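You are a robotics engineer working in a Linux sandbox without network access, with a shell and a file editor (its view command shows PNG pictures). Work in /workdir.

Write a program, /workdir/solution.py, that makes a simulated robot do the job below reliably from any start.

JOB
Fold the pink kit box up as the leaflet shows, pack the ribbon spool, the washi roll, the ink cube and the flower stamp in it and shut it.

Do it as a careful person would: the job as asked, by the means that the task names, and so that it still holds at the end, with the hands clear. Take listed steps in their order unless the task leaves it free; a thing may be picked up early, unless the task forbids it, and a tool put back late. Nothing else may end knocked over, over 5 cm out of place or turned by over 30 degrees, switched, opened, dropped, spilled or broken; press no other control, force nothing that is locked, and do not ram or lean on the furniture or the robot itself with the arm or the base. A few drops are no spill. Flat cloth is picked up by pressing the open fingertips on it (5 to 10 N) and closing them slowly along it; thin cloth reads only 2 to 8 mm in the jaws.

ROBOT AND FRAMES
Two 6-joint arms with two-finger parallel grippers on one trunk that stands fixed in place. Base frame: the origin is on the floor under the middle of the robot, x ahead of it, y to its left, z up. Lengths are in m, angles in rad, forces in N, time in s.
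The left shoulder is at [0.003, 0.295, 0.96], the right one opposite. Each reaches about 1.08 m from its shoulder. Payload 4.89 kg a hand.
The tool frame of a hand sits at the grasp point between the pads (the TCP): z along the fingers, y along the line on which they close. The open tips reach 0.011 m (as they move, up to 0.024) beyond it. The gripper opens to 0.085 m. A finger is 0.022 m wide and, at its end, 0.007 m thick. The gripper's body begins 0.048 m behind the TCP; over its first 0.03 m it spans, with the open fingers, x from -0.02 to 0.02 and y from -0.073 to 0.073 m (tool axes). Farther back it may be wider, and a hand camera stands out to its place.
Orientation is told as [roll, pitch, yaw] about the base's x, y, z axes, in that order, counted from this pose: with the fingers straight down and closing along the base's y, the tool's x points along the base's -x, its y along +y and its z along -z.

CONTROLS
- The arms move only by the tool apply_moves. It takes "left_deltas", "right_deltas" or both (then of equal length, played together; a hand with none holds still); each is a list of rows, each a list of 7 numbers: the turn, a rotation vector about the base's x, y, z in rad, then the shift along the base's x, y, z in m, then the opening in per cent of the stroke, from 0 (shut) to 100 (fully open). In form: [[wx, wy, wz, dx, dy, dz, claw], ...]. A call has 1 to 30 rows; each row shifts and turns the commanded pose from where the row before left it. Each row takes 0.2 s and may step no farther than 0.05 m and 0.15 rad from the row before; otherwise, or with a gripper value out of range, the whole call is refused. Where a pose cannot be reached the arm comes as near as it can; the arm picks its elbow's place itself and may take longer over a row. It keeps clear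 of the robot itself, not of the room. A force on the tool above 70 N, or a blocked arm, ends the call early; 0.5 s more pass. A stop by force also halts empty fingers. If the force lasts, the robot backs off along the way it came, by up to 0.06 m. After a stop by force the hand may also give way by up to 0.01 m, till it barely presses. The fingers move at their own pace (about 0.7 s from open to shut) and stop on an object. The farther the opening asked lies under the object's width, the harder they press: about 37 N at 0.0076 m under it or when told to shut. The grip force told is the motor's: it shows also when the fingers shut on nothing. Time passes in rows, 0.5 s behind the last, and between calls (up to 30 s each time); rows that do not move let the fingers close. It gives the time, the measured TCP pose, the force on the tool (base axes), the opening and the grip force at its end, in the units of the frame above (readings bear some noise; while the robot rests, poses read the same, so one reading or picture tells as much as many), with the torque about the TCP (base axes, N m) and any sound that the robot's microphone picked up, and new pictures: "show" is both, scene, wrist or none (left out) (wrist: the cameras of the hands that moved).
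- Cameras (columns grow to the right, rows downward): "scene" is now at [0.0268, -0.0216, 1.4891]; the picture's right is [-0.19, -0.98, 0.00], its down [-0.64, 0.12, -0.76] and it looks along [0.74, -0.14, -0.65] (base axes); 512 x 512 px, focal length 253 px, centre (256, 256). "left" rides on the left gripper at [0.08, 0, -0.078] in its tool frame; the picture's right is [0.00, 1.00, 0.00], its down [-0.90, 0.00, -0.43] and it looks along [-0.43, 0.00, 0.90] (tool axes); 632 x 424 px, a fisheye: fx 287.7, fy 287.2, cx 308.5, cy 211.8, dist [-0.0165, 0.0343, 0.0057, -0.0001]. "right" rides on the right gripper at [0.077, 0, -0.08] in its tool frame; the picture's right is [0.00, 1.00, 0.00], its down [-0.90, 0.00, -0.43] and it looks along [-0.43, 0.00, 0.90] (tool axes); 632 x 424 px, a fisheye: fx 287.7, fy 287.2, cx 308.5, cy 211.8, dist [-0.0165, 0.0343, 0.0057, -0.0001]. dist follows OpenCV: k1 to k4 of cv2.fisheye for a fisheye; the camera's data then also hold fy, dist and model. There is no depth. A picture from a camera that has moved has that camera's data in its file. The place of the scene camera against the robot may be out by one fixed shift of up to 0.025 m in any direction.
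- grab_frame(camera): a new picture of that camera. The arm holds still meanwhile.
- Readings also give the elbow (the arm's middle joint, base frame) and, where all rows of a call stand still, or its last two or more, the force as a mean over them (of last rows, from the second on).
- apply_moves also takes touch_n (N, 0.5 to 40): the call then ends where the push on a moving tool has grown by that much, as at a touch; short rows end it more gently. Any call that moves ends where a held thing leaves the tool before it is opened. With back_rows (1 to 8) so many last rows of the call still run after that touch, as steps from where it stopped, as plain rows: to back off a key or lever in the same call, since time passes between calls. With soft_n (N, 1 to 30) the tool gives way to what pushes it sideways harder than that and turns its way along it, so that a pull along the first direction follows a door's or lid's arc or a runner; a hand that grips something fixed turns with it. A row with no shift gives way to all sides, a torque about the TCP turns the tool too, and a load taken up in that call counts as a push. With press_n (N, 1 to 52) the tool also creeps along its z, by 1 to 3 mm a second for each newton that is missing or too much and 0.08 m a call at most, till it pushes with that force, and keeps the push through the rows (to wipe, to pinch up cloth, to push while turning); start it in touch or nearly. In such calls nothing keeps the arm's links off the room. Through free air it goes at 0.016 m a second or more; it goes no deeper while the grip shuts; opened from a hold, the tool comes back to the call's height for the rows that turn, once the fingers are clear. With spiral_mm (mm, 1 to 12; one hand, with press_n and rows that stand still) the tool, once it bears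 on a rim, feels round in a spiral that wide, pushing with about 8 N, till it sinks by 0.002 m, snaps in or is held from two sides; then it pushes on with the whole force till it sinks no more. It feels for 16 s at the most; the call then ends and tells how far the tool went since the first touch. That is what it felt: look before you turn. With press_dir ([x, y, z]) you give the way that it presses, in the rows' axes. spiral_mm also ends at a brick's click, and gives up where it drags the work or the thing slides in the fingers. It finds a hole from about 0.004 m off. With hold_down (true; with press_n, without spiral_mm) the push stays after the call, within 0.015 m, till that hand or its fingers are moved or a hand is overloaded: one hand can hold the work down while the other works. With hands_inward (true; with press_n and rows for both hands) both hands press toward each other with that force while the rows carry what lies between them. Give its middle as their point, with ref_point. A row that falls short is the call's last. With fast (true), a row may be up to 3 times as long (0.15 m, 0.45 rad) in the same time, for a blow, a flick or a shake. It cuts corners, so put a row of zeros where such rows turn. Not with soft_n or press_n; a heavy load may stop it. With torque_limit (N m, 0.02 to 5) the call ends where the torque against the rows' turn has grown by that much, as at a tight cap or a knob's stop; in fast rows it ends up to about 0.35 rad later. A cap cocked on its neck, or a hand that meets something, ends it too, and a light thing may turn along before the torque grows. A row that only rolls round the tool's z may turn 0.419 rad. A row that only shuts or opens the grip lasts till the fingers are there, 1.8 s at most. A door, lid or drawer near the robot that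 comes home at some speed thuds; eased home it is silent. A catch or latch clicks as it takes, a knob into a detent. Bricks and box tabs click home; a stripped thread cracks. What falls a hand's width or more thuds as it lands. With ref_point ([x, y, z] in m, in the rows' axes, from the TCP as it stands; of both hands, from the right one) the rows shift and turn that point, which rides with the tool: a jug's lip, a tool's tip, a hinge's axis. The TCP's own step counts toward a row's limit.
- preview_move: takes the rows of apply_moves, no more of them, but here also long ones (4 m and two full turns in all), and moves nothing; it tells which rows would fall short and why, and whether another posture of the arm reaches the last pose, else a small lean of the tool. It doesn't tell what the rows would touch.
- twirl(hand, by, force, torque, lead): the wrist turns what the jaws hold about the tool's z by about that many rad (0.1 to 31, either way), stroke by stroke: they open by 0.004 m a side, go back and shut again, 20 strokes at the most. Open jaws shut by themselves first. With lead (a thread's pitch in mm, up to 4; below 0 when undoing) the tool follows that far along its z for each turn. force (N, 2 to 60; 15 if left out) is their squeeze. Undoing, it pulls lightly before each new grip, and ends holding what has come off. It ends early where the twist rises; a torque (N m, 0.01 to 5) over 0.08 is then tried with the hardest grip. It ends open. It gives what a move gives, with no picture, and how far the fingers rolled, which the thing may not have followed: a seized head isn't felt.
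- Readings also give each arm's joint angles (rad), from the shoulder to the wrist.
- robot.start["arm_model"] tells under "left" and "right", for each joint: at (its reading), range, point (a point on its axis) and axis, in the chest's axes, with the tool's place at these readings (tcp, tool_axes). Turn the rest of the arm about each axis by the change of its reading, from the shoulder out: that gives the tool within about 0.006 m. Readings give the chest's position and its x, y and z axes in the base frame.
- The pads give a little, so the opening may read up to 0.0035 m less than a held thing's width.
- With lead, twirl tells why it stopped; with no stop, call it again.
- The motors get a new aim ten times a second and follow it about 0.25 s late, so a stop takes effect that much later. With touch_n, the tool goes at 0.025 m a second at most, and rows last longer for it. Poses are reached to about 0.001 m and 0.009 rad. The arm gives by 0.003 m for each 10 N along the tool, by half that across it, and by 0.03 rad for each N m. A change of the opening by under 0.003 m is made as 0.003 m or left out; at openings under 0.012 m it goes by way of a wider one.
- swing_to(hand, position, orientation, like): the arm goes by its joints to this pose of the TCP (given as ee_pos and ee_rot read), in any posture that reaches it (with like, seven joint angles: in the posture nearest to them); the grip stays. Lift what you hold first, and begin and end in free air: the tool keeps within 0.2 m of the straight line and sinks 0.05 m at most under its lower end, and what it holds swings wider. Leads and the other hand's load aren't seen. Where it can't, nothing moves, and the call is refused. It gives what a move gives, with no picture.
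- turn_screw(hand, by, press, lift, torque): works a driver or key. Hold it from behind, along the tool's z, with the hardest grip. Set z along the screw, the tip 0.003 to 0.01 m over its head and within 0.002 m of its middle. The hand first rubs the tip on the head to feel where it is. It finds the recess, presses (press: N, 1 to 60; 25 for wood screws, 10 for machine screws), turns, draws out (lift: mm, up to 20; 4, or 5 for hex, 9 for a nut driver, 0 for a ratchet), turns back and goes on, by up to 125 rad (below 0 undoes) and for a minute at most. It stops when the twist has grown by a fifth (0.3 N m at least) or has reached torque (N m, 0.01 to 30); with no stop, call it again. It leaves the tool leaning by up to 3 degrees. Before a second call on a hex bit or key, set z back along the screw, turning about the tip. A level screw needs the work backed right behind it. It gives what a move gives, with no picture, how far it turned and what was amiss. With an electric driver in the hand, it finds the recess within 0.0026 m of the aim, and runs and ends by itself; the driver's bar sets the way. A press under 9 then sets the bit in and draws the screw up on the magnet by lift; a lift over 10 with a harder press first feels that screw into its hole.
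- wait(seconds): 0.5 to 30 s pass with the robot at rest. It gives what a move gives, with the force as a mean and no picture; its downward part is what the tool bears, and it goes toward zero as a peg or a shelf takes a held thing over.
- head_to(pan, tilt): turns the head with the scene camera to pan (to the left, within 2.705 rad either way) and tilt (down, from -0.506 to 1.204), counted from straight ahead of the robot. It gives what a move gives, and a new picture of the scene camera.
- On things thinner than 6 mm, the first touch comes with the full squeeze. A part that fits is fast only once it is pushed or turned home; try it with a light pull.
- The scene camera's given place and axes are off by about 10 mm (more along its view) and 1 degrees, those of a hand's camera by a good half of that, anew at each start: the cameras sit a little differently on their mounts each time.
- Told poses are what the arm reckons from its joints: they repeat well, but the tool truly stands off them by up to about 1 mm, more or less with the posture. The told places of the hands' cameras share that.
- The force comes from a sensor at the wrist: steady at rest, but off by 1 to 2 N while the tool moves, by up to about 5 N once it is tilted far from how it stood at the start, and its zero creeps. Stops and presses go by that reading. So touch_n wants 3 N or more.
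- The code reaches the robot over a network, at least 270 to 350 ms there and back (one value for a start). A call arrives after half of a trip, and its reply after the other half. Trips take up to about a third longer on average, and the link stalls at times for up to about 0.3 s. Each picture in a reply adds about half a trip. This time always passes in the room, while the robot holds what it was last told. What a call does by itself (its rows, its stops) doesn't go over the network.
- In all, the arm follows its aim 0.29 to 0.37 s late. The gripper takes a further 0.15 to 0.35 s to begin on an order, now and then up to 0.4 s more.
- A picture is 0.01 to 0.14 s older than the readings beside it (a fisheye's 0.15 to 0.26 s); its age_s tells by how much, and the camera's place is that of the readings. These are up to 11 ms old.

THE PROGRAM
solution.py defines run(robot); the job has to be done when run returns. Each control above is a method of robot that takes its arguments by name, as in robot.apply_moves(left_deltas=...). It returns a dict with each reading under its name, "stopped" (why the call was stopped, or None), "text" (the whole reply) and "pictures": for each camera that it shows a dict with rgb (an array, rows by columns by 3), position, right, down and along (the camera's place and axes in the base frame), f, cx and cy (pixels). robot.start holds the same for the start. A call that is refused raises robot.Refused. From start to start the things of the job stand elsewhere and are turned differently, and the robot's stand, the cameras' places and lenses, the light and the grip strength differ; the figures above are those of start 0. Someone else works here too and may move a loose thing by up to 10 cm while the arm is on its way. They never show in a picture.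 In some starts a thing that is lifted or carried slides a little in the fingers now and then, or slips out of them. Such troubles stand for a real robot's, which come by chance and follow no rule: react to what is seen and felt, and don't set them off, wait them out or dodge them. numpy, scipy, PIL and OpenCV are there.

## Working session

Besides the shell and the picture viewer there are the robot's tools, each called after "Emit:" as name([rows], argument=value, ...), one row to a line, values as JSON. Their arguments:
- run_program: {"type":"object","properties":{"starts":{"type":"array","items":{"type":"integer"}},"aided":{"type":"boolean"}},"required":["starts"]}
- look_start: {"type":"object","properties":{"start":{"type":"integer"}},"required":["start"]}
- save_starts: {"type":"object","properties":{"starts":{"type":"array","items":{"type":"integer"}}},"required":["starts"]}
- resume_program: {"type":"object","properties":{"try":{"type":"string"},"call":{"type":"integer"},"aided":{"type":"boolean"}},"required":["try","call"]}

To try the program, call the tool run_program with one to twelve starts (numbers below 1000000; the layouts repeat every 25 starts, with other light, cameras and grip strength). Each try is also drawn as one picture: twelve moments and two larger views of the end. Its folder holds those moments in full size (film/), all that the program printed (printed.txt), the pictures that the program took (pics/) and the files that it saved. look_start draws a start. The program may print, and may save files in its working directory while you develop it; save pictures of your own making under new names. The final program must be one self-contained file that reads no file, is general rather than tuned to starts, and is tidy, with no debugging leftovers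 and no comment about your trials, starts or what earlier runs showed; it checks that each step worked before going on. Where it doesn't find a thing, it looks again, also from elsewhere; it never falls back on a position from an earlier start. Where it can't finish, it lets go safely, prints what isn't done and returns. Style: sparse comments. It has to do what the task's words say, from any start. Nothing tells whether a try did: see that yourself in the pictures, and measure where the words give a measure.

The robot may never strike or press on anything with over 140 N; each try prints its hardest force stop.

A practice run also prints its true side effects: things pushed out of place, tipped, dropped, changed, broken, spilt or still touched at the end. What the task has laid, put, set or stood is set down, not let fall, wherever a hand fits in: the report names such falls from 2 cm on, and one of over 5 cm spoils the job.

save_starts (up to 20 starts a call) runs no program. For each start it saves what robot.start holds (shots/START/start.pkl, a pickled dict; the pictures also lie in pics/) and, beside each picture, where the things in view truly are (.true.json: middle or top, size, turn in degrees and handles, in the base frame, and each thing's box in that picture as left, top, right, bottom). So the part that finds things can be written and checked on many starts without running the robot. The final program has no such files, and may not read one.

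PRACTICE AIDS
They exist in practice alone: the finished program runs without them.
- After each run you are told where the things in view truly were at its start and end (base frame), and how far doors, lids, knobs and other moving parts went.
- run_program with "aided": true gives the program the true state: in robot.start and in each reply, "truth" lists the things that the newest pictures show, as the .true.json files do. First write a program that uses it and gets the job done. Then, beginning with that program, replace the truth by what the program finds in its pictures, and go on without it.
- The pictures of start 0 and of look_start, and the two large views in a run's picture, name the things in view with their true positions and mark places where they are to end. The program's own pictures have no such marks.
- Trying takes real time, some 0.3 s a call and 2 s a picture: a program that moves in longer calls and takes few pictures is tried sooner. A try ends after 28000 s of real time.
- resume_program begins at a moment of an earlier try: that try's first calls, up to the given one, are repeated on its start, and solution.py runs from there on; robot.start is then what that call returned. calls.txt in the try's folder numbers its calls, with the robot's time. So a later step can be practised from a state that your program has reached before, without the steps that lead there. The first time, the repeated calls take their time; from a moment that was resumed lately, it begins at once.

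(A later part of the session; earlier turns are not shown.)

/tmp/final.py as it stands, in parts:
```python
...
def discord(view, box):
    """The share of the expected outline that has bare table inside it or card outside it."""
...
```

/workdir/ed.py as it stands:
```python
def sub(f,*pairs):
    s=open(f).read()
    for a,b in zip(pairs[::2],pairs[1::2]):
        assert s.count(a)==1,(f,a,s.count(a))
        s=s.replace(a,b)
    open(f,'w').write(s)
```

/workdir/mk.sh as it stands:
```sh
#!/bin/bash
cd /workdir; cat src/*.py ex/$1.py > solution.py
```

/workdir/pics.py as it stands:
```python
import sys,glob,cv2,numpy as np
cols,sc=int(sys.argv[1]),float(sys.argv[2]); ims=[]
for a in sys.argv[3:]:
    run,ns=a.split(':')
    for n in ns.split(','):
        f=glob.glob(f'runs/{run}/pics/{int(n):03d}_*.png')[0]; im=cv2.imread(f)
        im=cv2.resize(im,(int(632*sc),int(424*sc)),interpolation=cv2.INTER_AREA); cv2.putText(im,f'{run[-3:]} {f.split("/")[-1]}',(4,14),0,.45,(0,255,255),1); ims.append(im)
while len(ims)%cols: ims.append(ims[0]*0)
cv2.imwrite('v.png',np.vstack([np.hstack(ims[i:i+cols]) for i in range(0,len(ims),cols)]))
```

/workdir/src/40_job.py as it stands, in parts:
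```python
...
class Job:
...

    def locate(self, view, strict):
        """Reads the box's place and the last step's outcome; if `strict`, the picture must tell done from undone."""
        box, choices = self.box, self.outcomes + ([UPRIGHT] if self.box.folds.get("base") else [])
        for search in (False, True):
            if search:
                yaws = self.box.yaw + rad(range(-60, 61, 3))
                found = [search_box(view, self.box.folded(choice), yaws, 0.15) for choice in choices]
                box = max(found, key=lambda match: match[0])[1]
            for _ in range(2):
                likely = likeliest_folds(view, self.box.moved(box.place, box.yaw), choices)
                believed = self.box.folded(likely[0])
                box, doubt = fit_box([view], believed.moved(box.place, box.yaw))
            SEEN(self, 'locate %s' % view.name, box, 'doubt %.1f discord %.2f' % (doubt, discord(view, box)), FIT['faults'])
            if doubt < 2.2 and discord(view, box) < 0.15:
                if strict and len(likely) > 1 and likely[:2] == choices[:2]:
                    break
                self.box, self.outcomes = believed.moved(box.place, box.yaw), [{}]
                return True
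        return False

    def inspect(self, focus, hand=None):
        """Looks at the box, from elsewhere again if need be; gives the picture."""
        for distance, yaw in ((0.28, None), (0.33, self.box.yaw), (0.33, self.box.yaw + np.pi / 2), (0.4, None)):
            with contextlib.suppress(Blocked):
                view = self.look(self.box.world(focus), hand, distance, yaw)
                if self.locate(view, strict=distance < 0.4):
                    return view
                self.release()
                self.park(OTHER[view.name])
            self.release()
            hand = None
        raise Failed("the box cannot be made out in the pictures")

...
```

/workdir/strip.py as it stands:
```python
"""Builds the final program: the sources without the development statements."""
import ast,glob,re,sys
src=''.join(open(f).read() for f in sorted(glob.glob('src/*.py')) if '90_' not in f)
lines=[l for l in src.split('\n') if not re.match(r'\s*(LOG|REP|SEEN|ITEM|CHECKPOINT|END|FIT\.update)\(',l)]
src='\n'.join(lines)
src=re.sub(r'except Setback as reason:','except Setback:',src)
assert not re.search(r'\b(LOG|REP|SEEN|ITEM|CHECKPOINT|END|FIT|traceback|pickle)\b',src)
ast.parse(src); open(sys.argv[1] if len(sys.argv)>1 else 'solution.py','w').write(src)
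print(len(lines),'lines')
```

```bash
for i in $(seq 57); do pgrep -f replay.py >/dev/null || break; sleep 10; done; ls -d /tmp/rp_* | wc -l; sed 's/_start/:/; s/ calls 0//' /tmp/freeall.txt
```

```text
58
024:123 hauls 1 END t770 calls 28 cpu 38 left 0 | 
026:223 hauls 1 END t772 calls 34 cpu 34 left 0 | 
029:211 hauls 1 END t761 calls 34 cpu 41 left 0 | 
029:212 hauls 1 END t723 calls 35 cpu 39 left 0 | 
029:216 hauls 1 END t719 calls 34 cpu 36 left 0 | 
029:218 hauls 1 END t772 calls 35 cpu 35 left 0 | 
029:220 hauls 1 END t755 calls 35 cpu 39 left 0 | 
029:221 hauls 1 END t753 calls 34 cpu 41 left 0 | 
029:222 hauls 1 END t773 calls 35 cpu 39 left 0 | 
029:224 hauls 1 END t738 calls 34 cpu 45 left 0 | 
031:250 hauls 1 END t787 calls 34 cpu 42 left 0 | 
031:251 hauls 1 END t754 calls 34 cpu 40 left 0 | 
031:254 hauls 1 END t726 calls 34 cpu 42 left 0 | 
031:257 hauls 2 END t762 calls 34 cpu 70 left 0 | 
031:259 hauls 0 END t706 calls 35 cpu 35 left 0 | 
031:261 hauls 1 END t758 calls 35 cpu 44 left 0 | 
031:262 hauls 1 END t726 calls 34 cpu 39 left 0 | 
031:264 hauls 1 END t757 calls 35 cpu 37 left 0 | 
031:265 hauls 1 END t815 calls 34 cpu 43 left 0 | 
031:268 hauls 1 END t779 calls 34 cpu 38 left 0 | 
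031:269 hauls 1 END t758 calls 35 cpu 37 left 0 | 
031:274 hauls 1 END t752 calls 35 cpu 50 left 0 | 
032:302 hauls 1 END t769 calls 35 cpu 46 left 0 | 
032:303 hauls 1 END t764 calls 34 cpu 41 left 0 | 
032:305 hauls 1 END t729 calls 34 cpu 46 left 0 | 
032:306 hauls 1 END t744 calls 35 cpu 44 left 0 | 
032:307 hauls 2 END t761 calls 35 cpu 66 left 0 | 
032:308 hauls 1 END t755 calls 34 cpu 45 left 0 | 
032:310 hauls 1 END t751 calls 34 cpu 48 left 0 | 
032:313 hauls 1 END t746 calls 35 cpu 40 left 0 | 
032:316 hauls 1 END t724 calls 35 cpu 42 left 0 | 
032:317 hauls 1 END t772 calls 34 cpu 46 left 0 | 
032:320 hauls 1 END t760 calls 36 cpu 33 left 0 | 
032:321 hauls 1 END t754 calls 35 cpu 42 left 0 | 
034:400 hauls 1 END t787 calls 34 cpu 40 left 0 | 
034:401 hauls 1 END t753 calls 35 cpu 34 left 0 | 
034:404 hauls 1 END t710 calls 34 cpu 26 left 0 | 
034:407 hauls 2 END t763 calls 33 cpu 49 left 0 | 
034:408 hauls 1 END t748 calls 35 cpu 38 left 0 | 
034:409 hauls 0 END t712 calls 35 cpu 31 left 0 | 
034:410 hauls 1 END t743 calls 35 cpu 46 left 0 | 
034:412 hauls 1 END t726 calls 34 cpu 39 left 0 | 
034:415 hauls 1 END t820 calls 35 cpu 38 left 0 | 
034:419 hauls 1 END t753 calls 34 cpu 27 left 0 | 
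034:421 hauls 1 END t741 calls 35 cpu 38 left 0 | 
034:437 hauls 1 END t728 calls 34 cpu 39 left 0 | 
036:502 hauls 1 END t760 calls 34 cpu 39 left 0 | 
036:503 hauls 1 END t766 calls 34 cpu 43 left 0 | 
036:505 hauls 1 END t724 calls 35 cpu 41 left 0 | 
036:506 hauls 1 END t745 calls 34 cpu 41 left 0 | 
036:511 hauls 1 END t761 calls 35 cpu 45 left 0 | 
036:513 hauls 1 END t737 calls 34 cpu 41 left 0 | 
036:514 hauls 1 END t748 calls 34 cpu 40 left 0 | 
036:516 hauls 1 END t719 calls 35 cpu 42 left 0 | 
036:517 hauls 1 END t746 calls 34 cpu 40 left 0 | 
036:518 hauls 1 END t768 calls 35 cpu 41 left 0 | 
036:519 hauls 1 END t759 calls 36 cpu 37 left 0 | 
036:520 hauls 1 END t771 calls 35 cpu 43 left 0 | 
```

```bash
cd /workdir; export OMP_NUM_THREADS=1 OPENBLAS_NUM_THREADS=1; R=$(cd runs; ls -d 036_start5{02,03,05,13,14,18,19,20}); echo $R | xargs -n1 -P2 python3 replay.py; for r in $R; do echo "== $r $(grep -E '^END' /tmp/rp_$r/log.txt | cut -c1-30)"; awk '/^==/{s=$3" "$4" "$5" "$6} /SETBACK|DIVERGED|not seen/{print "   "s": "substr($0,1,100)} /locate|confirm/{for(i=1;i<=NF;i++){if($i=="discord")d=$(i+1); if($i=="doubt")b=$(i+1)}; if(($2=="locate"&&(d>0.08||b>2.0))||($2=="confirm"&&d>0.2))print "   "s": "$1,$2,"doubt",b,"discord",d}' /tmp/rp_$r/log.txt; done
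```

```text
== 036_start502 END t766 calls 342 cpu 78 left
   fold a wing of: #211 locate doubt 2.2 discord 0.00
   fold a wing of: #211 locate doubt 2.2 discord 0.00
   pack the goods left:    not seen ink cube 0.24
   tuck the flap in: #326 confirm doubt 0.8 discord 0.26
== 036_start503 END t751 calls 338 cpu 73 left
   stand the box upright: #249 locate doubt 2.1 discord 0.00
   tuck the flap in: #322 confirm doubt 0.9 discord 0.22
== 036_start505 
   pack the goods left:    not seen washi roll 0.0
   pack the goods left: DIVERGED /workdir/runs/036_start505/pics/300_right.png left
== 036_start513 END t744 calls 342 cpu 76 left
   fold a wing of: #228 locate doubt 2.2 discord 0.00
   fold the lid's flap: #239 locate doubt 0.9 discord 0.23
   fold the lid's flap: #239 locate doubt 0.9 discord 0.24
   stand the box upright: #252 locate doubt 2.1 discord 0.00
== 036_start514 
   stand a side up: #77 confirm doubt 2.0 discord 0.27
   stand a side up: #90 locate doubt 1.8 discord 0.16
   stand a side up: #90 locate doubt 1.8 discord 0.16
   fold a wing of: DIVERGED /workdir/runs/036_start514/pics/220_left.png right
== 036_start518 END t774 calls 347 cpu 74 left
   fold a wing of: #218 locate doubt 2.2 discord 0.02
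   fold a wing of: #236 locate doubt 2.1 discord 0.00
   stand the box upright: #258 locate doubt 2.3 discord 0.02
   stand the box upright: #258 locate doubt 2.3 discord 0.02
   stand the box upright: #260 locate doubt 1.3 discord 0.19
   tuck the flap in: #331 confirm doubt 0.8 discord 0.24
== 036_start519 END t780 calls 365 cpu 70 left
   stand a side up: #60 locate doubt 1.0 discord 0.13
   fold a wing of: #263 locate doubt 2.2 discord 0.06
   fold a wing of: #263 locate doubt 2.2 discord 0.06
== 036_start520 
   pack the goods left:    not seen washi roll 0.0
   pack the goods left: DIVERGED /workdir/runs/036_start520/pics/280_right.png left
```

```bash
cd /workdir; grep -A1 -E "#239 locate" /tmp/rp_036_start513/log.txt | cut -c1-220; grep -A1 -E "#90 locate" /tmp/rp_036_start514/log.txt | cut -c1-220;  grep -E "#(258|260|26[1-5]) locate" /tmp/rp_036_start518/log.txt | cut -c1-220; tail -8 /tmp/rp_036_start505/log.txt | cut -c1-150; tail -8 /tmp/rp_036_start520/log.txt | cut -c1-150; ls runs/036_start505/pics | grep -E "^(29|30).*png" | tr '\n' ' '; ls runs/036_start520/pics | grep -E "^(27|28).*png" | tr '\n' ' '
```

```text
  #239 locate right [0.723 0.018] -154.2  doubt 0.9 discord 0.23 [ 12  33  66  33 436] n214 fit Ls=88 Rs=90 Lfe=90 Rfe=90 Rbe=86 Lbe=86 front=90 top=90 inner=90 base=44 Lw=91 Rw=90 flap=70 | true None 
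  #239 locate right [0.723 0.018] -154.3  doubt 0.9 discord 0.24 [ 13  32  64  30 414] n215 fit Ls=88 Rs=89 Lfe=90 Rfe=90 Rbe=86 Lbe=86 front=90 top=90 inner=90 base=44 Lw=91 Rw=90 flap=70 | true None 
ROUTE FAIL left [ 0.818 -0.113  0.797] (np.float64(-2.357522772027326), array([0.03716113, 0.41835278])) -> [0.501 0.29  0.97 ] (np.float64(-2.357522772027326), array([-0., -0.])) 0.0 gap 0.03 other [ 0.777 -0.114  0.936
  #90 locate left [0.743 0.055] -11.6  doubt 1.8 discord 0.16 [  0 177 222 175] n88 fit Ls=80 Rs=82 | true None 
  #90 locate left [0.743 0.055] -11.6  doubt 1.8 discord 0.16 [  0 177 222 175] n88 fit Ls=80 Rs=82 | true None 
  #95 locate left [0.743 0.053] -11.6  doubt 0.7 discord 0.00 [  0 108 160 135] n250 fit Ls=80 Rs=83 | true None 
  #258 locate left [0.742 0.01 ] -11.9  doubt 2.3 discord 0.02 [ 16 413  16] n54 fit Ls=89 Rs=89 Lfe=90 Rfe=90 Lbe=86 Rbe=86 front=90 top=90 inner=90 back=41 Lw=92 Rw=91 flap=74 | true None 
  #258 locate left [0.742 0.01 ] -11.9  doubt 2.3 discord 0.02 [ 17 414  17] n54 fit Ls=89 Rs=89 Lfe=90 Rfe=90 Lbe=86 Rbe=86 front=90 top=90 inner=90 back=41 Lw=92 Rw=91 flap=74 | true None 
  #260 locate left [0.742 0.006] -11.8  doubt 1.3 discord 0.19 [ 23 457  23] n205 fit Ls=89 Rs=91 Lfe=90 Rfe=90 Lbe=86 Rbe=86 front=90 top=90 inner=90 back=39 Lw=90 Rw=91 flap=75 | true None 
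  #260 locate left [0.742 0.008] -12.0  doubt 1.3 discord 0.03 [ 24 447  24] n250 fit Ls=89 Rs=91 Lfe=90 Rfe=90 Lbe=86 Rbe=86 front=89 top=90 inner=90 back=39 Lw=90 Rw=89 flap=75 | true None 
ROUTE FAIL right [ 0.844 -0.432  0.804] (np.float64(-1.5707963267948968), array([-0., -0.])) -> [0.711 0.033 0.838] (np.float64(-1.5601212056774267), 
ROUTE FAIL left [0.501 0.291 0.97 ] (np.float64(1.5732515711620232), array([-0., -0.])) -> [0.738 0.032 0.934] (np.float64(1.5732515711620232), array(
  #297 locate left [0.738 0.007] 0.6  doubt 1.6 discord 0.00 [24] n85 fit Ls=90 Rs=89 Lfe=90 Rfe=90 Lbe=86 Rbe=86 front=89 top=90 inner=90 back=41 Lw=
   #297 item ribbo 0.93 [-25. -19.  23.] 
   not seen washi roll 0.0
   cpu 64.6
== t650 pack the goods left 0.02 None
DIVERGED /workdir/runs/036_start505/pics/300_right.png left
ROUTE FAIL right [ 0.847 -0.436  0.806] (np.float64(-1.5707963267948968), array([0. , 0.2])) -> [0.722 0.031 0.84 ] (np.float64(-1.7850499666719328), 
ROUTE FAIL left [0.5   0.287 0.97 ] (np.float64(1.3542119324839614), array([-0., -0.])) -> [0.747 0.02  0.934] (np.float64(1.3542119324839614), array(
  #278 locate left [ 0.742 -0.004] -12.3  doubt 1.7 discord 0.01 [24] n76 fit Ls=89 Rs=89 Lfe=90 Rfe=90 Lbe=86 Rbe=86 front=89 top=90 inner=90 back=40
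   #278 item ribbo 0.96 [-26. -20.  23.] 
   not seen washi roll 0.0
   cpu 52.7
== t628 pack the goods left 0.02 None
DIVERGED /workdir/runs/036_start520/pics/280_right.png left
290_right.png 297_left.png 300_right.png 302_right.png 304_right.png 270_right.png 278_left.png 280_right.png 282_right.png 284_right.png 
```

```bash
cd /workdir; python3 pics.py 3 0.7 036_start505:290,297,300 036_start520:270,278,280 036_start513:239 036_start514:90 036_start518:258
```

```text
(no output)
```

View /workdir/v.png

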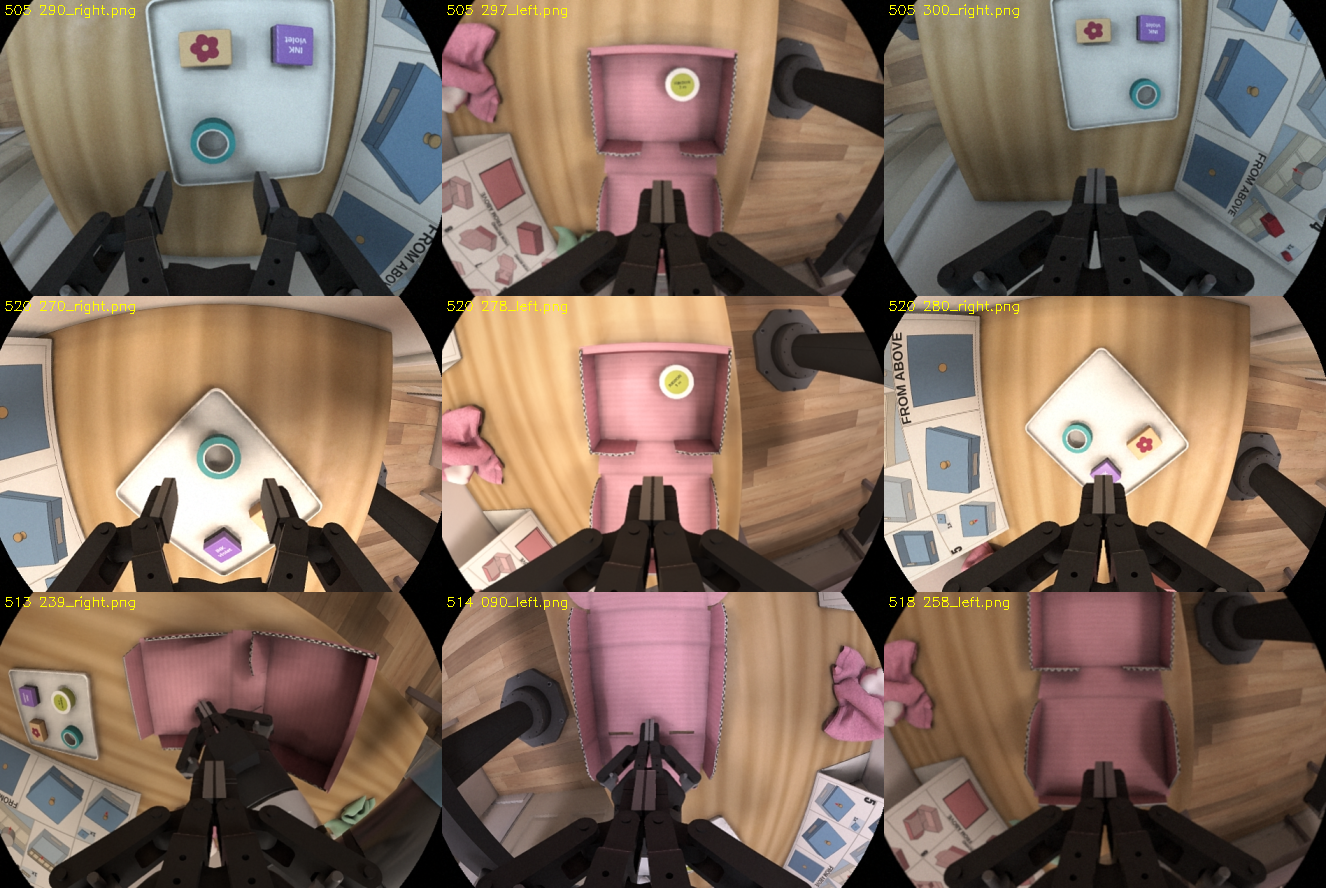

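```bash
cd /workdir; PYTHONPATH=. python3 - <<'EOF'
from ed import sub
sub('src/40_job.py',
'''    def locate(self, view, strict):
        """Reads the box's place and the last step's outcome; if `strict`, the picture must tell done from undone."""
''','''    def locate(self, view, leeway):
        """Reads the box's place and the last step's outcome from a picture, if that is clear enough."""
''',
'''            if doubt < 2.2 and discord(view, box) < 0.15:
                if strict and len(likely) > 1 and likely[:2] == choices[:2]:
''','''            if doubt < 2.2 * leeway and discord(view, box) < 0.15 * leeway:
                if leeway < 1.5 and len(likely) > 1 and likely[:2] == choices[:2]:
''',
'''        for distance, yaw in ((0.28, None), (0.33, self.box.yaw), (0.33, self.box.yaw + np.pi / 2), (0.4, None)):
''','''        square = self.box.yaw
        for distance, yaw, leeway in ((0.28, None, 1), (0.33, square, 1.1), (0.33, square + 1.6, 1.3), (0.4, None, 1.7)):
''',
'''self.locate(view, strict=distance < 0.4)''','''self.locate(view, leeway)''')
EOF
python3 strip.py /tmp/final.py; awk 'length>120 {print FNR": "length": "$0}' /tmp/final.py
```

```text
1746 lines
1453: 121:         for distance, yaw, leeway in ((0.28, None, 1), (0.33, square, 1.1), (0.33, square + 1.6, 1.3), (0.4, None, 1.7)):
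```

```bash
cd /workdir; PYTHONPATH=. python3 - <<'EOF'
from ed import sub
sub('src/40_job.py',
'''        square = self.box.yaw
        for distance, yaw, leeway in ((0.28, None, 1), (0.33, square, 1.1), (0.33, square + 1.6, 1.3), (0.4, None, 1.7)):
''','''        yaws = None, self.box.yaw, self.box.yaw + np.pi / 2, None
        for distance, yaw, leeway in zip((0.28, 0.33, 0.33, 0.4), yaws, (1.0, 1.1, 1.3, 1.7)):
''')
EOF
./mk.sh none; OMP_NUM_THREADS=1 python3 replay.py 036_start518; tail -1 /tmp/rp_036_start518/log.txt
```

```text
END t774 calls 347 cpu 71 left 0 | 
```

Emit:
run_program(starts=[516,506,511,517,522,523,524,541])

```text
start 516: the program ran to its end; ended at 602 s after 221 calls; force stops 0; side effects: none; picture: runs/037_start516/film.png
truly, at the start (base frame, m): pink kit box middle [0.744, -0.14, 0.741], turned -11.0 degrees; ribbon spool middle [0.822, -0.528, 0.754], turned -139.0 degrees; pink kit box inside top [0.744, -0.138, 0.743], turned -11.0 degrees; washi roll middle [0.763, -0.575, 0.752], turned -139.0 degrees; ink cube middle [0.769, -0.461, 0.754], turned -144.0 degrees; flower stamp middle [0.711, -0.507, 0.754], turned -144.0 degrees; pink kit box left back ear middle [0.658, -0.031, 0.741], turned to 0.0 degrees (shut 90.0, open 0.0); pink kit box left side middle [0.64, -0.119, 0.741], turned to -0.0 degrees (shut 90.0, open 0.0); pink kit box left lid wing middle [0.686, 0.055, 0.741], turned to 0.0 degrees (shut 90.0, open 0.0); pink kit box left front ear middle [0.622, -0.21, 0.741], turned to -0.0 degrees (shut 90.0, open 0.0); pink kit box back wall middle [0.762, -0.051, 0.741], turned to -0.0 degrees (shut 90.0, open 0.0); pink kit box lid middle [0.779, 0.033, 0.741], turned to -0.0 degrees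 (shut 90.0, open 0.0); pink kit box front wall middle [0.726, -0.229, 0.741], turned to -0.0 degrees (shut 90.0, open 0.0); pink kit box wall top middle [0.72, -0.256, 0.741], turned to -0.0 degrees (shut 90.0, open 0.0); pink kit box inner wall middle [0.715, -0.282, 0.741], turned to 0.0 degrees (shut 90.0, open 0.0); pink kit box lid flap middle [0.795, 0.112, 0.741], turned to 0.0 degrees (shut 90.0, open 0.0)
truly, at the end (base frame, m): pink kit box middle [0.743, -0.136, 0.741], turned -12.0 degrees; pink kit box inside top [0.743, -0.134, 0.743], turned -12.0 degrees; washi roll middle [0.763, -0.575, 0.752], turned -139.0 degrees; ink cube middle [0.769, -0.461, 0.754], turned -144.0 degrees; flower stamp middle [0.711, -0.507, 0.754], turned -144.0 degrees; pink kit box wall top middle [0.724, -0.229, 0.783], turned to 55.9 degrees (shut 90.0, open 0.0); pink kit box left front ear middle [0.676, -0.188, 0.769], turned to 87.3 degrees (shut 90.0, open 0.0); pink kit box inner wall middle [0.728, -0.21, 0.801], turned to 31.2 degrees (shut 90.0, open 0.0); pink kit box front wall middle [0.726, -0.216, 0.761], turned to 52.5 degrees (shut 90.0, open 0.0); pink kit box left side middle [0.661, -0.119, 0.766], turned to 83.7 degrees (shut 90.0, open 0.0); pink kit box left lid wing middle [0.687, 0.059, 0.742], turned to 0.2 degrees (shut 90.0, open 0.0); pink kit box right front ear middle [0.785, -0.21, 0.769], turned to 88.6 degrees (shut 90.0, open 0.0); goods tray middle [0.766, -0.518, 0.746], turned -142.0 degrees; pink kit box left back ear middle [0.7, -0.061, 0.768], turned to 87.6 degrees (shut 90.0, open 0.0); pink kit box lid flap middle [0.795, 0.116, 0.742], turned to 0.2 degrees (shut 90.0, open 0.0); pink kit box lid middle [0.779, 0.036, 0.742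], turned to -0.1 degrees (shut 90.0, open 0.0)
truly, parts that move: pink kit box left back ear turns from 90 (shut) to 0 (open) degrees: 0 at the start, -14.1 to 149.4 on the way, 87.6 at the end; pink kit box left side turns from 90 (shut) to 0 (open) degrees: -0 at the start, -0 to 141.3 on the way, 83.7 at the end; pink kit box left lid wing turns from 90 (shut) to 0 (open) degrees: 0 at the start, 0 to 0.3 on the way, 0.2 at the end; pink kit box left front ear turns from 90 (shut) to 0 (open) degrees: -0 at the start, -14.1 to 148.5 on the way, 87.3 at the end; pink kit box back wall turns from 90 (shut) to 0 (open) degrees: -0 at the start, -5.4 to 0.8 on the way, 0.1 at the end; pink kit box lid turns from 90 (shut) to 0 (open) degrees: -0 at the start, -0.2 to 4 on the way, -0.1 at the end; pink kit box front wall turns from 90 (shut) to 0 (open) degrees: -0 at the start, -0 to 93.1 on the way, 52.5 at the end; pink kit box wall top turns from 90 (shut) to 0 (open) degrees: -0 at the start, -0.6 to 98 on the way, 55.9 at the end
Stopped: it went wrong time and again. Not done: roll the front wall over and lock its tabs; fold the back wall; fold a wing of the lid; fold a wing of the lid; fold the lid's flap; stand the box upright; pack the goods; tuck the flap in and shut the lid.

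start 506: the program ran to its end; ended at 874 s after 313 calls; force stops 0; side effects: none; picture: runs/037_start506/film.png
truly, at the start (base frame, m): pink kit box middle [0.765, -0.106, 0.741], turned -47.0 degrees; ribbon spool middle [0.739, -0.364, 0.754], turned -72.0 degrees; pink kit box inside top [0.766, -0.105, 0.743], turned -47.0 degrees; washi roll middle [0.759, -0.437, 0.752], turned -72.0 degrees; ink cube middle [0.656, -0.387, 0.754], turned -77.0 degrees; flower stamp middle [0.676, -0.458, 0.754], turned -77.0 degrees; pink kit box left front ear middle [0.626, -0.092, 0.741], turned to -0.0 degrees (shut 90.0, open 0.0); pink kit box left side middle [0.693, -0.029, 0.741], turned to -0.0 degrees (shut 90.0, open 0.0); pink kit box left back ear middle [0.759, 0.033, 0.741], turned to 0.0 degrees (shut 90.0, open 0.0); pink kit box front wall middle [0.699, -0.168, 0.741], turned to -0.0 degrees (shut 90.0, open 0.0); pink kit box wall top middle [0.679, -0.186, 0.741], turned to -0.0 degrees (shut 90.0, open 0.0); pink kit box inner wall middle [0.659, -0.205, 0.741], turned to 0.0 degrees (shut 90.0, open 0.0); goods tray middle [0.708, -0.412, 0.746], turned -74.0 degrees; pink kit box back wall middle [0.831, -0.044, 0.741], turned to -0.0 degrees (shut 90.0, open 0.0); pink kit box left lid wing middle [0.831, 0.086, 0.741], turned to 0.0 degrees (shut 90.0, open 0.0)
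truly, at the end (base frame, m): pink kit box inside top [0.672, -0.018, 0.743], turned -25.0 degrees; pink kit box wall top middle [0.644, -0.077, 0.79], turned to 90.4 degrees (shut 90.0, open 0.0); pink kit box front wall middle [0.642, -0.08, 0.766], turned to 89.4 degrees (shut 90.0, open 0.0); pink kit box inner wall middle [0.645, -0.073, 0.766], turned to 88.8 degrees (shut 90.0, open 0.0); pink kit box lid flap middle [0.647, -0.069, 0.77], turned to 86.9 degrees (shut 90.0, open 0.0); pink kit box left lid wing middle [0.604, 0.017, 0.772], turned to 92.3 degrees (shut 90.0, open 0.0); pink kit box left side middle [0.597, 0.015, 0.766], turned to 90.1 degrees (shut 90.0, open 0.0); goods tray middle [0.708, -0.412, 0.746], turned -74.0 degrees; pink kit box back wall middle [0.7, 0.042, 0.766], turned to 87.4 degrees (shut 90.0, open 0.0); pink kit box lid middle [0.674, -0.013, 0.789], turned to 92.7 degrees (shut 90.0, open 0.0); pink kit box right lid wing middle [0.743, -0.049, 0.771], turned to 89.0 degrees (shut 90.0, open 0.0); pink kit box right side middle [0.745, -0.055, 0.766], turned to 89.5 degrees (shut 90.0, open 0.0)
truly, parts that move: pink kit box left front ear turns from 90 (shut) to 0 (open) degrees: -0 at the start, -10 to 149 on the way, 89.6 at the end; pink kit box left side turns from 90 (shut) to 0 (open) degrees: -0 at the start, -0 to 139.3 on the way, 90.1 at the end; pink kit box left back ear turns from 90 (shut) to 0 (open) degrees: 0 at the start, -9.9 to 151.4 on the way, 89.4 at the end; pink kit box front wall turns from 90 (shut) to 0 (open) degrees: -0 at the start, -7.6 to 91.4 on the way, 89.4 at the end; pink kit box wall top turns from 90 (shut) to 0 (open) degrees: -0 at the start, -0.3 to 98.4 on the way, 90.4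 at the end; pink kit box inner wall turns from 90 (shut) to 0 (open) degrees: 0 at the start, 0 to 108.7 on the way, 88.8 at the end; pink kit box back wall turns from 90 (shut) to 0 (open) degrees: -0 at the start, -0.2 to 90.5 on the way, 87.4 at the end; pink kit box left lid wing turns from 90 (shut) to 0 (open) degrees: 0 at the start, 0 to 156 on the way, 92.3 at the end

start 511: the program ran to its end; ended at 906 s after 308 calls; force stops 0; side effects: none; picture: runs/037_start511/film.png
truly, at the start (base frame, m): pink kit box middle [0.816, -0.057, 0.741], turned 9.0 degrees; ribbon spool middle [0.731, -0.533, 0.754], turned 139.0 degrees; pink kit box inside top [0.815, -0.055, 0.743], turned 9.0 degrees; washi roll middle [0.676, -0.481, 0.752], turned 139.0 degrees; ink cube middle [0.79, -0.471, 0.754], turned 134.0 degrees; flower stamp middle [0.737, -0.42, 0.754], turned 134.0 degrees; pink kit box left back ear middle [0.697, 0.016, 0.741], turned to 0.0 degrees (shut 90.0, open 0.0); pink kit box left lid wing middle [0.694, 0.105, 0.741], turned to 0.0 degrees (shut 90.0, open 0.0); pink kit box left side middle [0.711, -0.073, 0.741], turned to -0.0 degrees (shut 90.0, open 0.0); pink kit box lid middle [0.788, 0.117, 0.741], turned to -0.0 degrees (shut 90.0, open 0.0); pink kit box back wall middle [0.801, 0.033, 0.741], turned to -0.0 degrees (shut 90.0, open 0.0); pink kit box lid flap middle [0.775, 0.197, 0.741], turned to 0.0 degrees (shut 90.0, open 0.0); pink kit box left front ear middle [0.726, -0.165, 0.741], turned to -0.0 degrees (shut 90.0, open 0.0)
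truly, at the end (base frame, m): pink kit box inside top [0.696, 0.005, 0.743], turned -13.0 degrees; pink kit box wall top middle [0.681, -0.058, 0.79], turned to 90.2 degrees (shut 90.0, open 0.0); pink kit box left lid wing middle [0.622, 0.026, 0.772], turned to 91.6 degrees (shut 90.0, open 0.0); pink kit box front wall middle [0.68, -0.061, 0.766], turned to 89.4 degrees (shut 90.0, open 0.0); pink kit box left side middle [0.616, 0.023, 0.766], turned to 89.6 degrees (shut 90.0, open 0.0); pink kit box inner wall middle [0.682, -0.054, 0.766], turned to 88.9 degrees (shut 90.0, open 0.0); pink kit box lid flap middle [0.683, -0.05, 0.77], turned to 87.0 degrees (shut 90.0, open 0.0); pink kit box back wall middle [0.711, 0.07, 0.766], turned to 87.3 degrees (shut 90.0, open 0.0); pink kit box lid middle [0.697, 0.011, 0.79], turned to 92.5 degrees (shut 90.0, open 0.0); goods tray middle [0.733, -0.475, 0.746], turned 136.0 degrees; pink kit box right side middle [0.775, -0.015, 0.766], turned to 89.5 degrees (shut 90.0, open 0.0)
truly, parts that move: pink kit box left back ear turns from 90 (shut) to 0 (open) degrees: 0 at the start, -13.3 to 145.9 on the way, 89.4 at the end; pink kit box left lid wing turns from 90 (shut) to 0 (open) degrees: 0 at the start, 0 to 155.1 on the way, 91.6 at the end; pink kit box left side turns from 90 (shut) to 0 (open) degrees: -0 at the start, -0 to 140.9 on the way, 89.6 at the end; pink kit box lid turns from 90 (shut) to 0 (open) degrees: -0 at the start, -0.1 to 92.6 on the way, 92.5 at the end; pink kit box back wall turns from 90 (shut) to 0 (open) degrees: -0 at the start, -0.3 to 90.5 on the way, 87.3 at the end; pink kit box lid flap turns from 90 (shut) to 0 (open) degrees: 0 at the start, 0 to 135.1 on the way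, 87 at the end; pink kit box left front ear turns from 90 (shut) to 0 (open) degrees: -0 at the start, -13.3 to 147.8 on the way, 89.6 at the end; pink kit box inner wall turns from 90 (shut) to 0 (open) degrees: 0 at the start, 0 to 109.1 on the way, 88.9 at the end

start 517: the program ran to its end; ended at 904 s after 316 calls; force stops 0; side effects: none; picture: runs/037_start517/film.png
truly, at the start (base frame, m): pink kit box middle [0.838, -0.164, 0.741], turned 17.0 degrees; ribbon spool middle [0.753, -0.528, 0.754], turned 123.0 degrees; pink kit box inside top [0.837, -0.163, 0.743], turned 17.0 degrees; washi roll middle [0.715, -0.463, 0.752], turned 123.0 degrees; ink cube middle [0.828, -0.485, 0.754], turned 118.0 degrees; flower stamp middle [0.79, -0.421, 0.754], turned 118.0 degrees; pink kit box left lid wing middle [0.695, -0.02, 0.741], turned to 0.0 degrees (shut 90.0, open 0.0); pink kit box left back ear middle [0.711, -0.108, 0.741], turned to 0.0 degrees (shut 90.0, open 0.0); pink kit box left side middle [0.736, -0.194, 0.741], turned to -0.0 degrees (shut 90.0, open 0.0); pink kit box lid middle [0.787, 0.005, 0.741], turned to -0.0 degrees (shut 90.0, open 0.0); pink kit box lid flap middle [0.764, 0.082, 0.741], turned to 0.0 degrees (shut 90.0, open 0.0); pink kit box back wall middle [0.812, -0.077, 0.741], turned to -0.0 degrees (shut 90.0, open 0.0); pink kit box left front ear middle [0.763, -0.283, 0.741], turned to -0.0 degrees (shut 90.0, open 0.0); goods tray middle [0.771, -0.474, 0.746], turned 120.0 degrees; pink kit box right lid wing middle [0.877, 0.035, 0.741], turned to 0.0 degrees (shut 90.0, open 0.0)
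truly, at the end (base frame, m): pink kit box inside top [0.696, -0.012, 0.743], turned -13.0 degrees; pink kit box wall top middle [0.682, -0.076, 0.789], turned to 91.3 degrees (shut 90.0, open 0.0); pink kit box front wall middle [0.681, -0.079, 0.766], turned to 89.4 degrees (shut 90.0, open 0.0); pink kit box lid flap middle [0.684, -0.068, 0.772], turned to 87.9 degrees (shut 90.0, open 0.0); pink kit box inner wall middle [0.683, -0.072, 0.766], turned to 87.9 degrees (shut 90.0, open 0.0); pink kit box left lid wing middle [0.621, 0.007, 0.773], turned to 87.8 degrees (shut 90.0, open 0.0); pink kit box left side middle [0.617, 0.004, 0.766], turned to 89.8 degrees (shut 90.0, open 0.0); pink kit box back wall middle [0.711, 0.052, 0.766], turned to 87.3 degrees (shut 90.0, open 0.0); pink kit box lid middle [0.698, -0.007, 0.791], turned to 91.6 degrees (shut 90.0, open 0.0); goods tray middle [0.771, -0.473, 0.746], turned 120.0 degrees; pink kit box right side middle [0.776, -0.032, 0.766], turned to 89.4 degrees (shut 90.0, open 0.0)
truly, parts that move: pink kit box left lid wing turns from 90 (shut) to 0 (open) degrees: 0 at the start, 0 to 148.9 on the way, 87.8 at the end; pink kit box left back ear turns from 90 (shut) to 0 (open) degrees: 0 at the start, -8.3 to 146.2 on the way, 89.4 at the end; pink kit box left side turns from 90 (shut) to 0 (open) degrees: -0 at the start, -0 to 138.5 on the way, 89.8 at the end; pink kit box lid turns from 90 (shut) to 0 (open) degrees: -0 at the start, -0.5 to 91.8 on the way, 91.6 at the end; pink kit box lid flap turns from 90 (shut) to 0 (open) degrees: 0 at the start, 0 to 129.4 on the way, 87.9 at the end; pink kit box back wall turns from 90 (shut) to 0 (open) degrees: -0 at the start, -0.7 to 90.5 on the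 way, 87.3 at the end; pink kit box left front ear turns from 90 (shut) to 0 (open) degrees: -0 at the start, -8.4 to 149.9 on the way, 89.6 at the end; pink kit box right lid wing turns from 90 (shut) to 0 (open) degrees: 0 at the start, 0 to 151.3 on the way, 89.3 at the end

start 522: the program ran to its end; ended at 862 s after 304 calls; force stops 0; side effects: none; picture: runs/037_start522/film.png
truly, at the start (base frame, m): pink kit box middle [0.804, 0.008, 0.741], turned 36.0 degrees; ribbon spool middle [0.868, -0.304, 0.754], turned -51.0 degrees; pink kit box inside top [0.803, 0.01, 0.743], turned 36.0 degrees; washi roll middle [0.913, -0.364, 0.752], turned -51.0 degrees; ink cube middle [0.799, -0.355, 0.754], turned -56.0 degrees; flower stamp middle [0.843, -0.415, 0.754], turned -56.0 degrees; pink kit box left lid wing middle [0.621, 0.097, 0.741], turned to 0.0 degrees (shut 90.0, open 0.0); pink kit box lid flap middle [0.651, 0.216, 0.741], turned to 0.0 degrees (shut 90.0, open 0.0); pink kit box lid middle [0.699, 0.15, 0.741], turned to -0.0 degrees (shut 90.0, open 0.0); pink kit box left back ear middle [0.665, 0.019, 0.741], turned to 0.0 degrees (shut 90.0, open 0.0); pink kit box back wall middle [0.75, 0.082, 0.741], turned to -0.0 degrees (shut 90.0, open 0.0); pink kit box right lid wing middle [0.774, 0.209, 0.741], turned to 0.0 degrees (shut 90.0, open 0.0); pink kit box right back ear middle [0.835, 0.144, 0.741], turned to 0.0 degrees (shut 90.0, open 0.0); pink kit box left side middle [0.719, -0.054, 0.741], turned to -0.0 degrees (shut 90.0, open 0.0); pink kit box right side middle [0.889, 0.071, 0.741], turned to -0.0 degrees (shut 90.0, open 0.0); pink kit box left front ear middle [0.773, -0.128, 0.741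], turned to -0.0 degrees (shut 90.0, open 0.0)
truly, at the end (base frame, m): pink kit box inside top [0.691, 0.004, 0.743], turned -12.0 degrees; pink kit box wall top middle [0.677, -0.06, 0.789], turned to 91.5 degrees (shut 90.0, open 0.0); pink kit box left lid wing middle [0.617, 0.022, 0.772], turned to 91.7 degrees (shut 90.0, open 0.0); pink kit box front wall middle [0.677, -0.063, 0.766], turned to 89.4 degrees (shut 90.0, open 0.0); pink kit box left side middle [0.611, 0.019, 0.766], turned to 89.5 degrees (shut 90.0, open 0.0); pink kit box inner wall middle [0.678, -0.056, 0.766], turned to 87.6 degrees (shut 90.0, open 0.0); pink kit box lid flap middle [0.679, -0.052, 0.771], turned to 87.2 degrees (shut 90.0, open 0.0); pink kit box back wall middle [0.705, 0.069, 0.766], turned to 87.3 degrees (shut 90.0, open 0.0); pink kit box lid middle [0.692, 0.009, 0.79], turned to 92.4 degrees (shut 90.0, open 0.0); pink kit box right side middle [0.771, -0.014, 0.766], turned to 89.5 degrees (shut 90.0, open 0.0); goods tray middle [0.856, -0.36, 0.746], turned -53.0 degrees
truly, parts that move: pink kit box left lid wing turns from 90 (shut) to 0 (open) degrees: 0 at the start, 0 to 155.3 on the way, 91.7 at the end; pink kit box lid flap turns from 90 (shut) to 0 (open) degrees: 0 at the start, 0 to 130.7 on the way, 87.2 at the end; pink kit box lid turns from 90 (shut) to 0 (open) degrees: -0 at the start, -0.2 to 92.6 on the way, 92.4 at the end; pink kit box left back ear turns from 90 (shut) to 0 (open) degrees: 0 at the start, -13.5 to 145.3 on the way, 89.4 at the end; pink kit box back wall turns from 90 (shut) to 0 (open) degrees: -0 at the start, -1.2 to 90.5 on the way, 87.3 at the end; pink kit box right lid wing turns from 90 (shut) to 0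 (open) degrees: 0 at the start, 0 to 150.8 on the way, 88.9 at the end; pink kit box right back ear turns from 90 (shut) to 0 (open) degrees: 0 at the start, -3.4 to 147.7 on the way, 89.4 at the end; pink kit box left side turns from 90 (shut) to 0 (open) degrees: -0 at the start, -0 to 141 on the way, 89.5 at the end

start 523: the program ran to its end; ended at 919 s after 308 calls; force stops 0; side effects: none; picture: runs/037_start523/film.png
truly, at the start (base frame, m): pink kit box middle [0.84, -0.102, 0.741], turned 31.0 degrees; ribbon spool middle [0.777, -0.431, 0.754], turned -91.0 degrees; pink kit box inside top [0.839, -0.1, 0.743], turned 31.0 degrees; washi roll middle [0.772, -0.507, 0.752], turned -91.0 degrees; ink cube middle [0.691, -0.426, 0.754], turned -96.0 degrees; flower stamp middle [0.687, -0.5, 0.754], turned -96.0 degrees; pink kit box left lid wing middle [0.667, 0.003, 0.741], turned to 0.0 degrees (shut 90.0, open 0.0); pink kit box lid flap middle [0.708, 0.119, 0.741], turned to 0.0 degrees (shut 90.0, open 0.0); pink kit box lid middle [0.749, 0.049, 0.741], turned to -0.0 degrees (shut 90.0, open 0.0); pink kit box left back ear middle [0.703, -0.079, 0.741], turned to 0.0 degrees (shut 90.0, open 0.0); pink kit box back wall middle [0.793, -0.024, 0.741], turned to -0.0 degrees (shut 90.0, open 0.0); pink kit box right lid wing middle [0.829, 0.1, 0.741], turned to 0.0 degrees (shut 90.0, open 0.0); pink kit box left side middle [0.75, -0.156, 0.741], turned to -0.0 degrees (shut 90.0, open 0.0); pink kit box right back ear middle [0.884, 0.03, 0.741], turned to 0.0 degrees (shut 90.0, open 0.0); goods tray middle [0.732, -0.466, 0.746], turned -93.0 degrees
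truly, at the end (base frame, m): pink kit box inside top [0.742, -0.011, 0.743], turned -12.0 degrees; goods tray middle [0.726, -0.467, 0.746], turned -93.0 degrees; pink kit box wall top middle [0.729, -0.075, 0.79], turned to 90.3 degrees (shut 90.0, open 0.0); pink kit box front wall middle [0.728, -0.079, 0.766], turned to 89.4 degrees (shut 90.0, open 0.0); pink kit box inner wall middle [0.73, -0.072, 0.766], turned to 88.8 degrees (shut 90.0, open 0.0); pink kit box lid flap middle [0.731, -0.067, 0.77], turned to 87.1 degrees (shut 90.0, open 0.0); pink kit box left lid wing middle [0.668, 0.006, 0.772], turned to 92.9 degrees (shut 90.0, open 0.0); pink kit box left side middle [0.662, 0.003, 0.766], turned to 89.5 degrees (shut 90.0, open 0.0); pink kit box back wall middle [0.755, 0.053, 0.766], turned to 87.4 degrees (shut 90.0, open 0.0); pink kit box lid middle [0.743, -0.006, 0.79], turned to 92.4 degrees (shut 90.0, open 0.0)
truly, parts that move: pink kit box left lid wing turns from 90 (shut) to 0 (open) degrees: 0 at the start, 0 to 157.1 on the way, 92.9 at the end; pink kit box lid flap turns from 90 (shut) to 0 (open) degrees: 0 at the start, 0 to 133.3 on the way, 87.1 at the end; pink kit box lid turns from 90 (shut) to 0 (open) degrees: -0 at the start, -0.2 to 92.6 on the way, 92.4 at the end; pink kit box left back ear turns from 90 (shut) to 0 (open) degrees: 0 at the start, -10.6 to 146.5 on the way, 89.4 at the end; pink kit box back wall turns from 90 (shut) to 0 (open) degrees: -0 at the start, -0.2 to 90.5 on the way, 87.4 at the end; pink kit box right lid wing turns from 90 (shut) to 0 (open) degrees: 0 at the start, 0 to 155.3 on the way, 91.8 at the end; pink kit box left side turns from 90 (shut) to 0 (open) degrees: -0 at the start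, -0 to 139.6 on the way, 89.5 at the end; pink kit box right back ear turns from 90 (shut) to 0 (open) degrees: 0 at the start, -7.3 to 152.1 on the way, 89.4 at the end

start 524: the program ran to its end; ended at 888 s after 308 calls; force stops 0; side effects: none; picture: runs/037_start524/film.png
truly, at the start (base frame, m): pink kit box middle [0.831, -0.104, 0.741], turned 7.0 degrees; ribbon spool middle [0.756, -0.358, 0.754], turned -70.0 degrees; pink kit box inside top [0.831, -0.102, 0.743], turned 7.0 degrees; washi roll middle [0.778, -0.431, 0.752], turned -70.0 degrees; ink cube middle [0.674, -0.383, 0.754], turned -76.0 degrees; flower stamp middle [0.696, -0.454, 0.754], turned -76.0 degrees; pink kit box left back ear middle [0.715, -0.027, 0.741], turned to 0.0 degrees (shut 90.0, open 0.0); pink kit box left lid wing middle [0.715, 0.062, 0.741], turned to 0.0 degrees (shut 90.0, open 0.0); pink kit box left side middle [0.726, -0.117, 0.741], turned to -0.0 degrees (shut 90.0, open 0.0); pink kit box lid middle [0.81, 0.071, 0.741], turned to -0.0 degrees (shut 90.0, open 0.0); pink kit box back wall middle [0.82, -0.014, 0.741], turned to -0.0 degrees (shut 90.0, open 0.0); pink kit box lid flap middle [0.8, 0.151, 0.741], turned to 0.0 degrees (shut 90.0, open 0.0); pink kit box left front ear middle [0.737, -0.208, 0.741], turned to -0.0 degrees (shut 90.0, open 0.0); goods tray middle [0.726, -0.407, 0.746], turned -73.0 degrees; pink kit box front wall middle [0.842, -0.194, 0.741], turned to -0.0 degrees (shut 90.0, open 0.0); pink kit box right lid wing middle [0.904, 0.085, 0.741], turned to 0.0 degrees (shut 90.0, open 0.0)
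truly, at the end (base frame, m): pink kit box inside top [0.691, -0.013, 0.743], turned -12.0 degrees; pink kit box wall top middle [0.677, -0.077, 0.79], turned to 89.5 degrees (shut 90.0, open 0.0); pink kit box front wall middle [0.676, -0.08, 0.766], turned to 89.4 degrees (shut 90.0, open 0.0); pink kit box inner wall middle [0.678, -0.073, 0.766], turned to 89.6 degrees (shut 90.0, open 0.0); pink kit box lid flap middle [0.679, -0.069, 0.77], turned to 87.1 degrees (shut 90.0, open 0.0); goods tray middle [0.726, -0.407, 0.746], turned -73.0 degrees; pink kit box left lid wing middle [0.616, 0.005, 0.772], turned to 90.5 degrees (shut 90.0, open 0.0); pink kit box left side middle [0.61, 0.002, 0.766], turned to 89.7 degrees (shut 90.0, open 0.0); pink kit box back wall middle [0.704, 0.052, 0.766], turned to 87.3 degrees (shut 90.0, open 0.0); pink kit box lid middle [0.692, -0.008, 0.79], turned to 92.5 degrees (shut 90.0, open 0.0); pink kit box right lid wing middle [0.767, -0.026, 0.772], turned to 89.0 degrees (shut 90.0, open 0.0); pink kit box right side middle [0.77, -0.031, 0.766], turned to 89.5 degrees (shut 90.0, open 0.0)
truly, parts that move: pink kit box left back ear turns from 90 (shut) to 0 (open) degrees: 0 at the start, -6.6 to 147.7 on the way, 89.4 at the end; pink kit box left lid wing turns from 90 (shut) to 0 (open) degrees: 0 at the start, 0 to 153 on the way, 90.5 at the end; pink kit box left side turns from 90 (shut) to 0 (open) degrees: -0 at the start, -0 to 137.7 on the way, 89.7 at the end; pink kit box lid turns from 90 (shut) to 0 (open) degrees: -0 at the start, -0.1 to 92.6 on the way, 92.5 at the end; pink kit box back wall turns from 90 (shut) to 0 (open) degrees: -0 at the start, -6.5 to 90.5 on the way, 87.3 at the end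; pink kit box lid flap turns from 90 (shut) to 0 (open) degrees: 0 at the start, 0 to 132 on the way, 87.1 at the end; pink kit box left front ear turns from 90 (shut) to 0 (open) degrees: -0 at the start, -6.7 to 148.6 on the way, 89.6 at the end; pink kit box front wall turns from 90 (shut) to 0 (open) degrees: -0 at the start, -1.4 to 91.3 on the way, 89.4 at the end

start 541: the program ran to its end; ended at 844 s after 304 calls; force stops 0; side effects: none; picture: runs/037_start541/film.png
truly, at the start (base frame, m): pink kit box middle [0.744, -0.14, 0.741], turned -11.0 degrees; ribbon spool middle [0.822, -0.528, 0.754], turned -139.0 degrees; pink kit box inside top [0.744, -0.138, 0.743], turned -11.0 degrees; washi roll middle [0.763, -0.575, 0.752], turned -139.0 degrees; ink cube middle [0.769, -0.461, 0.754], turned -144.0 degrees; flower stamp middle [0.711, -0.507, 0.754], turned -144.0 degrees; pink kit box left lid wing middle [0.686, 0.055, 0.741], turned to 0.0 degrees (shut 90.0, open 0.0); pink kit box left back ear middle [0.658, -0.031, 0.741], turned to 0.0 degrees (shut 90.0, open 0.0); pink kit box lid middle [0.779, 0.033, 0.741], turned to -0.0 degrees (shut 90.0, open 0.0); pink kit box back wall middle [0.762, -0.051, 0.741], turned to -0.0 degrees (shut 90.0, open 0.0); pink kit box left side middle [0.64, -0.119, 0.741], turned to -0.0 degrees (shut 90.0, open 0.0); pink kit box lid flap middle [0.795, 0.112, 0.741], turned to 0.0 degrees (shut 90.0, open 0.0); pink kit box right lid wing middle [0.872, 0.017, 0.741], turned to 0.0 degrees (shut 90.0, open 0.0); pink kit box left front ear middle [0.622, -0.21, 0.741], turned to -0.0 degrees (shut 90.0, open 0.0); pink kit box right back ear middle [0.865, -0.072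, 0.741], turned to 0.0 degrees (shut 90.0, open 0.0); pink kit box front wall middle [0.726, -0.229, 0.741], turned to -0.0 degrees (shut 90.0, open 0.0)
truly, at the end (base frame, m): pink kit box inside top [0.673, -0.046, 0.743], turned 1.0 degrees; pink kit box wall top middle [0.674, -0.112, 0.789], turned to 91.2 degrees (shut 90.0, open 0.0); pink kit box front wall middle [0.674, -0.115, 0.766], turned to 89.4 degrees (shut 90.0, open 0.0); pink kit box inner wall middle [0.674, -0.108, 0.766], turned to 88.0 degrees (shut 90.0, open 0.0); pink kit box lid flap middle [0.674, -0.103, 0.77], turned to 86.9 degrees (shut 90.0, open 0.0); pink kit box back wall middle [0.672, 0.02, 0.766], turned to 87.4 degrees (shut 90.0, open 0.0); pink kit box left side middle [0.592, -0.049, 0.766], turned to 89.8 degrees (shut 90.0, open 0.0); pink kit box left lid wing middle [0.596, -0.045, 0.771], turned to 90.6 degrees (shut 90.0, open 0.0); pink kit box lid middle [0.673, -0.041, 0.789], turned to 92.7 degrees (shut 90.0, open 0.0); goods tray middle [0.766, -0.518, 0.746], turned -142.0 degrees; pink kit box right side middle [0.755, -0.047, 0.766], turned to 89.5 degrees (shut 90.0, open 0.0)
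truly, parts that move: pink kit box left lid wing turns from 90 (shut) to 0 (open) degrees: 0 at the start, 0 to 153.4 on the way, 90.6 at the end; pink kit box left back ear turns from 90 (shut) to 0 (open) degrees: 0 at the start, -11.8 to 147.1 on the way, 89.4 at the end; pink kit box lid turns from 90 (shut) to 0 (open) degrees: -0 at the start, -0.2 to 92.8 on the way, 92.7 at the end; pink kit box back wall turns from 90 (shut) to 0 (open) degrees: -0 at the start, -0.4 to 90.5 on the way, 87.4 at the end; pink kit box left side turns from 90 (shut) to 0 (open) degrees: -0 at the start, -0 to 140.2 on the way, 89.8 at the end; pink kit box lid flap turns from 90 (shut) to 0 (open) degrees: 0 at the start, 0 to 131.1 on the way, 86.9 at the end; pink kit box right lid wing turns from 90 (shut) to 0 (open) degrees: 0 at the start, 0 to 153 on the way, 90.4 at the end; pink kit box left front ear turns from 90 (shut) to 0 (open) degrees: -0 at the start, -11.9 to 149.7 on the way, 89.6 at the end
```

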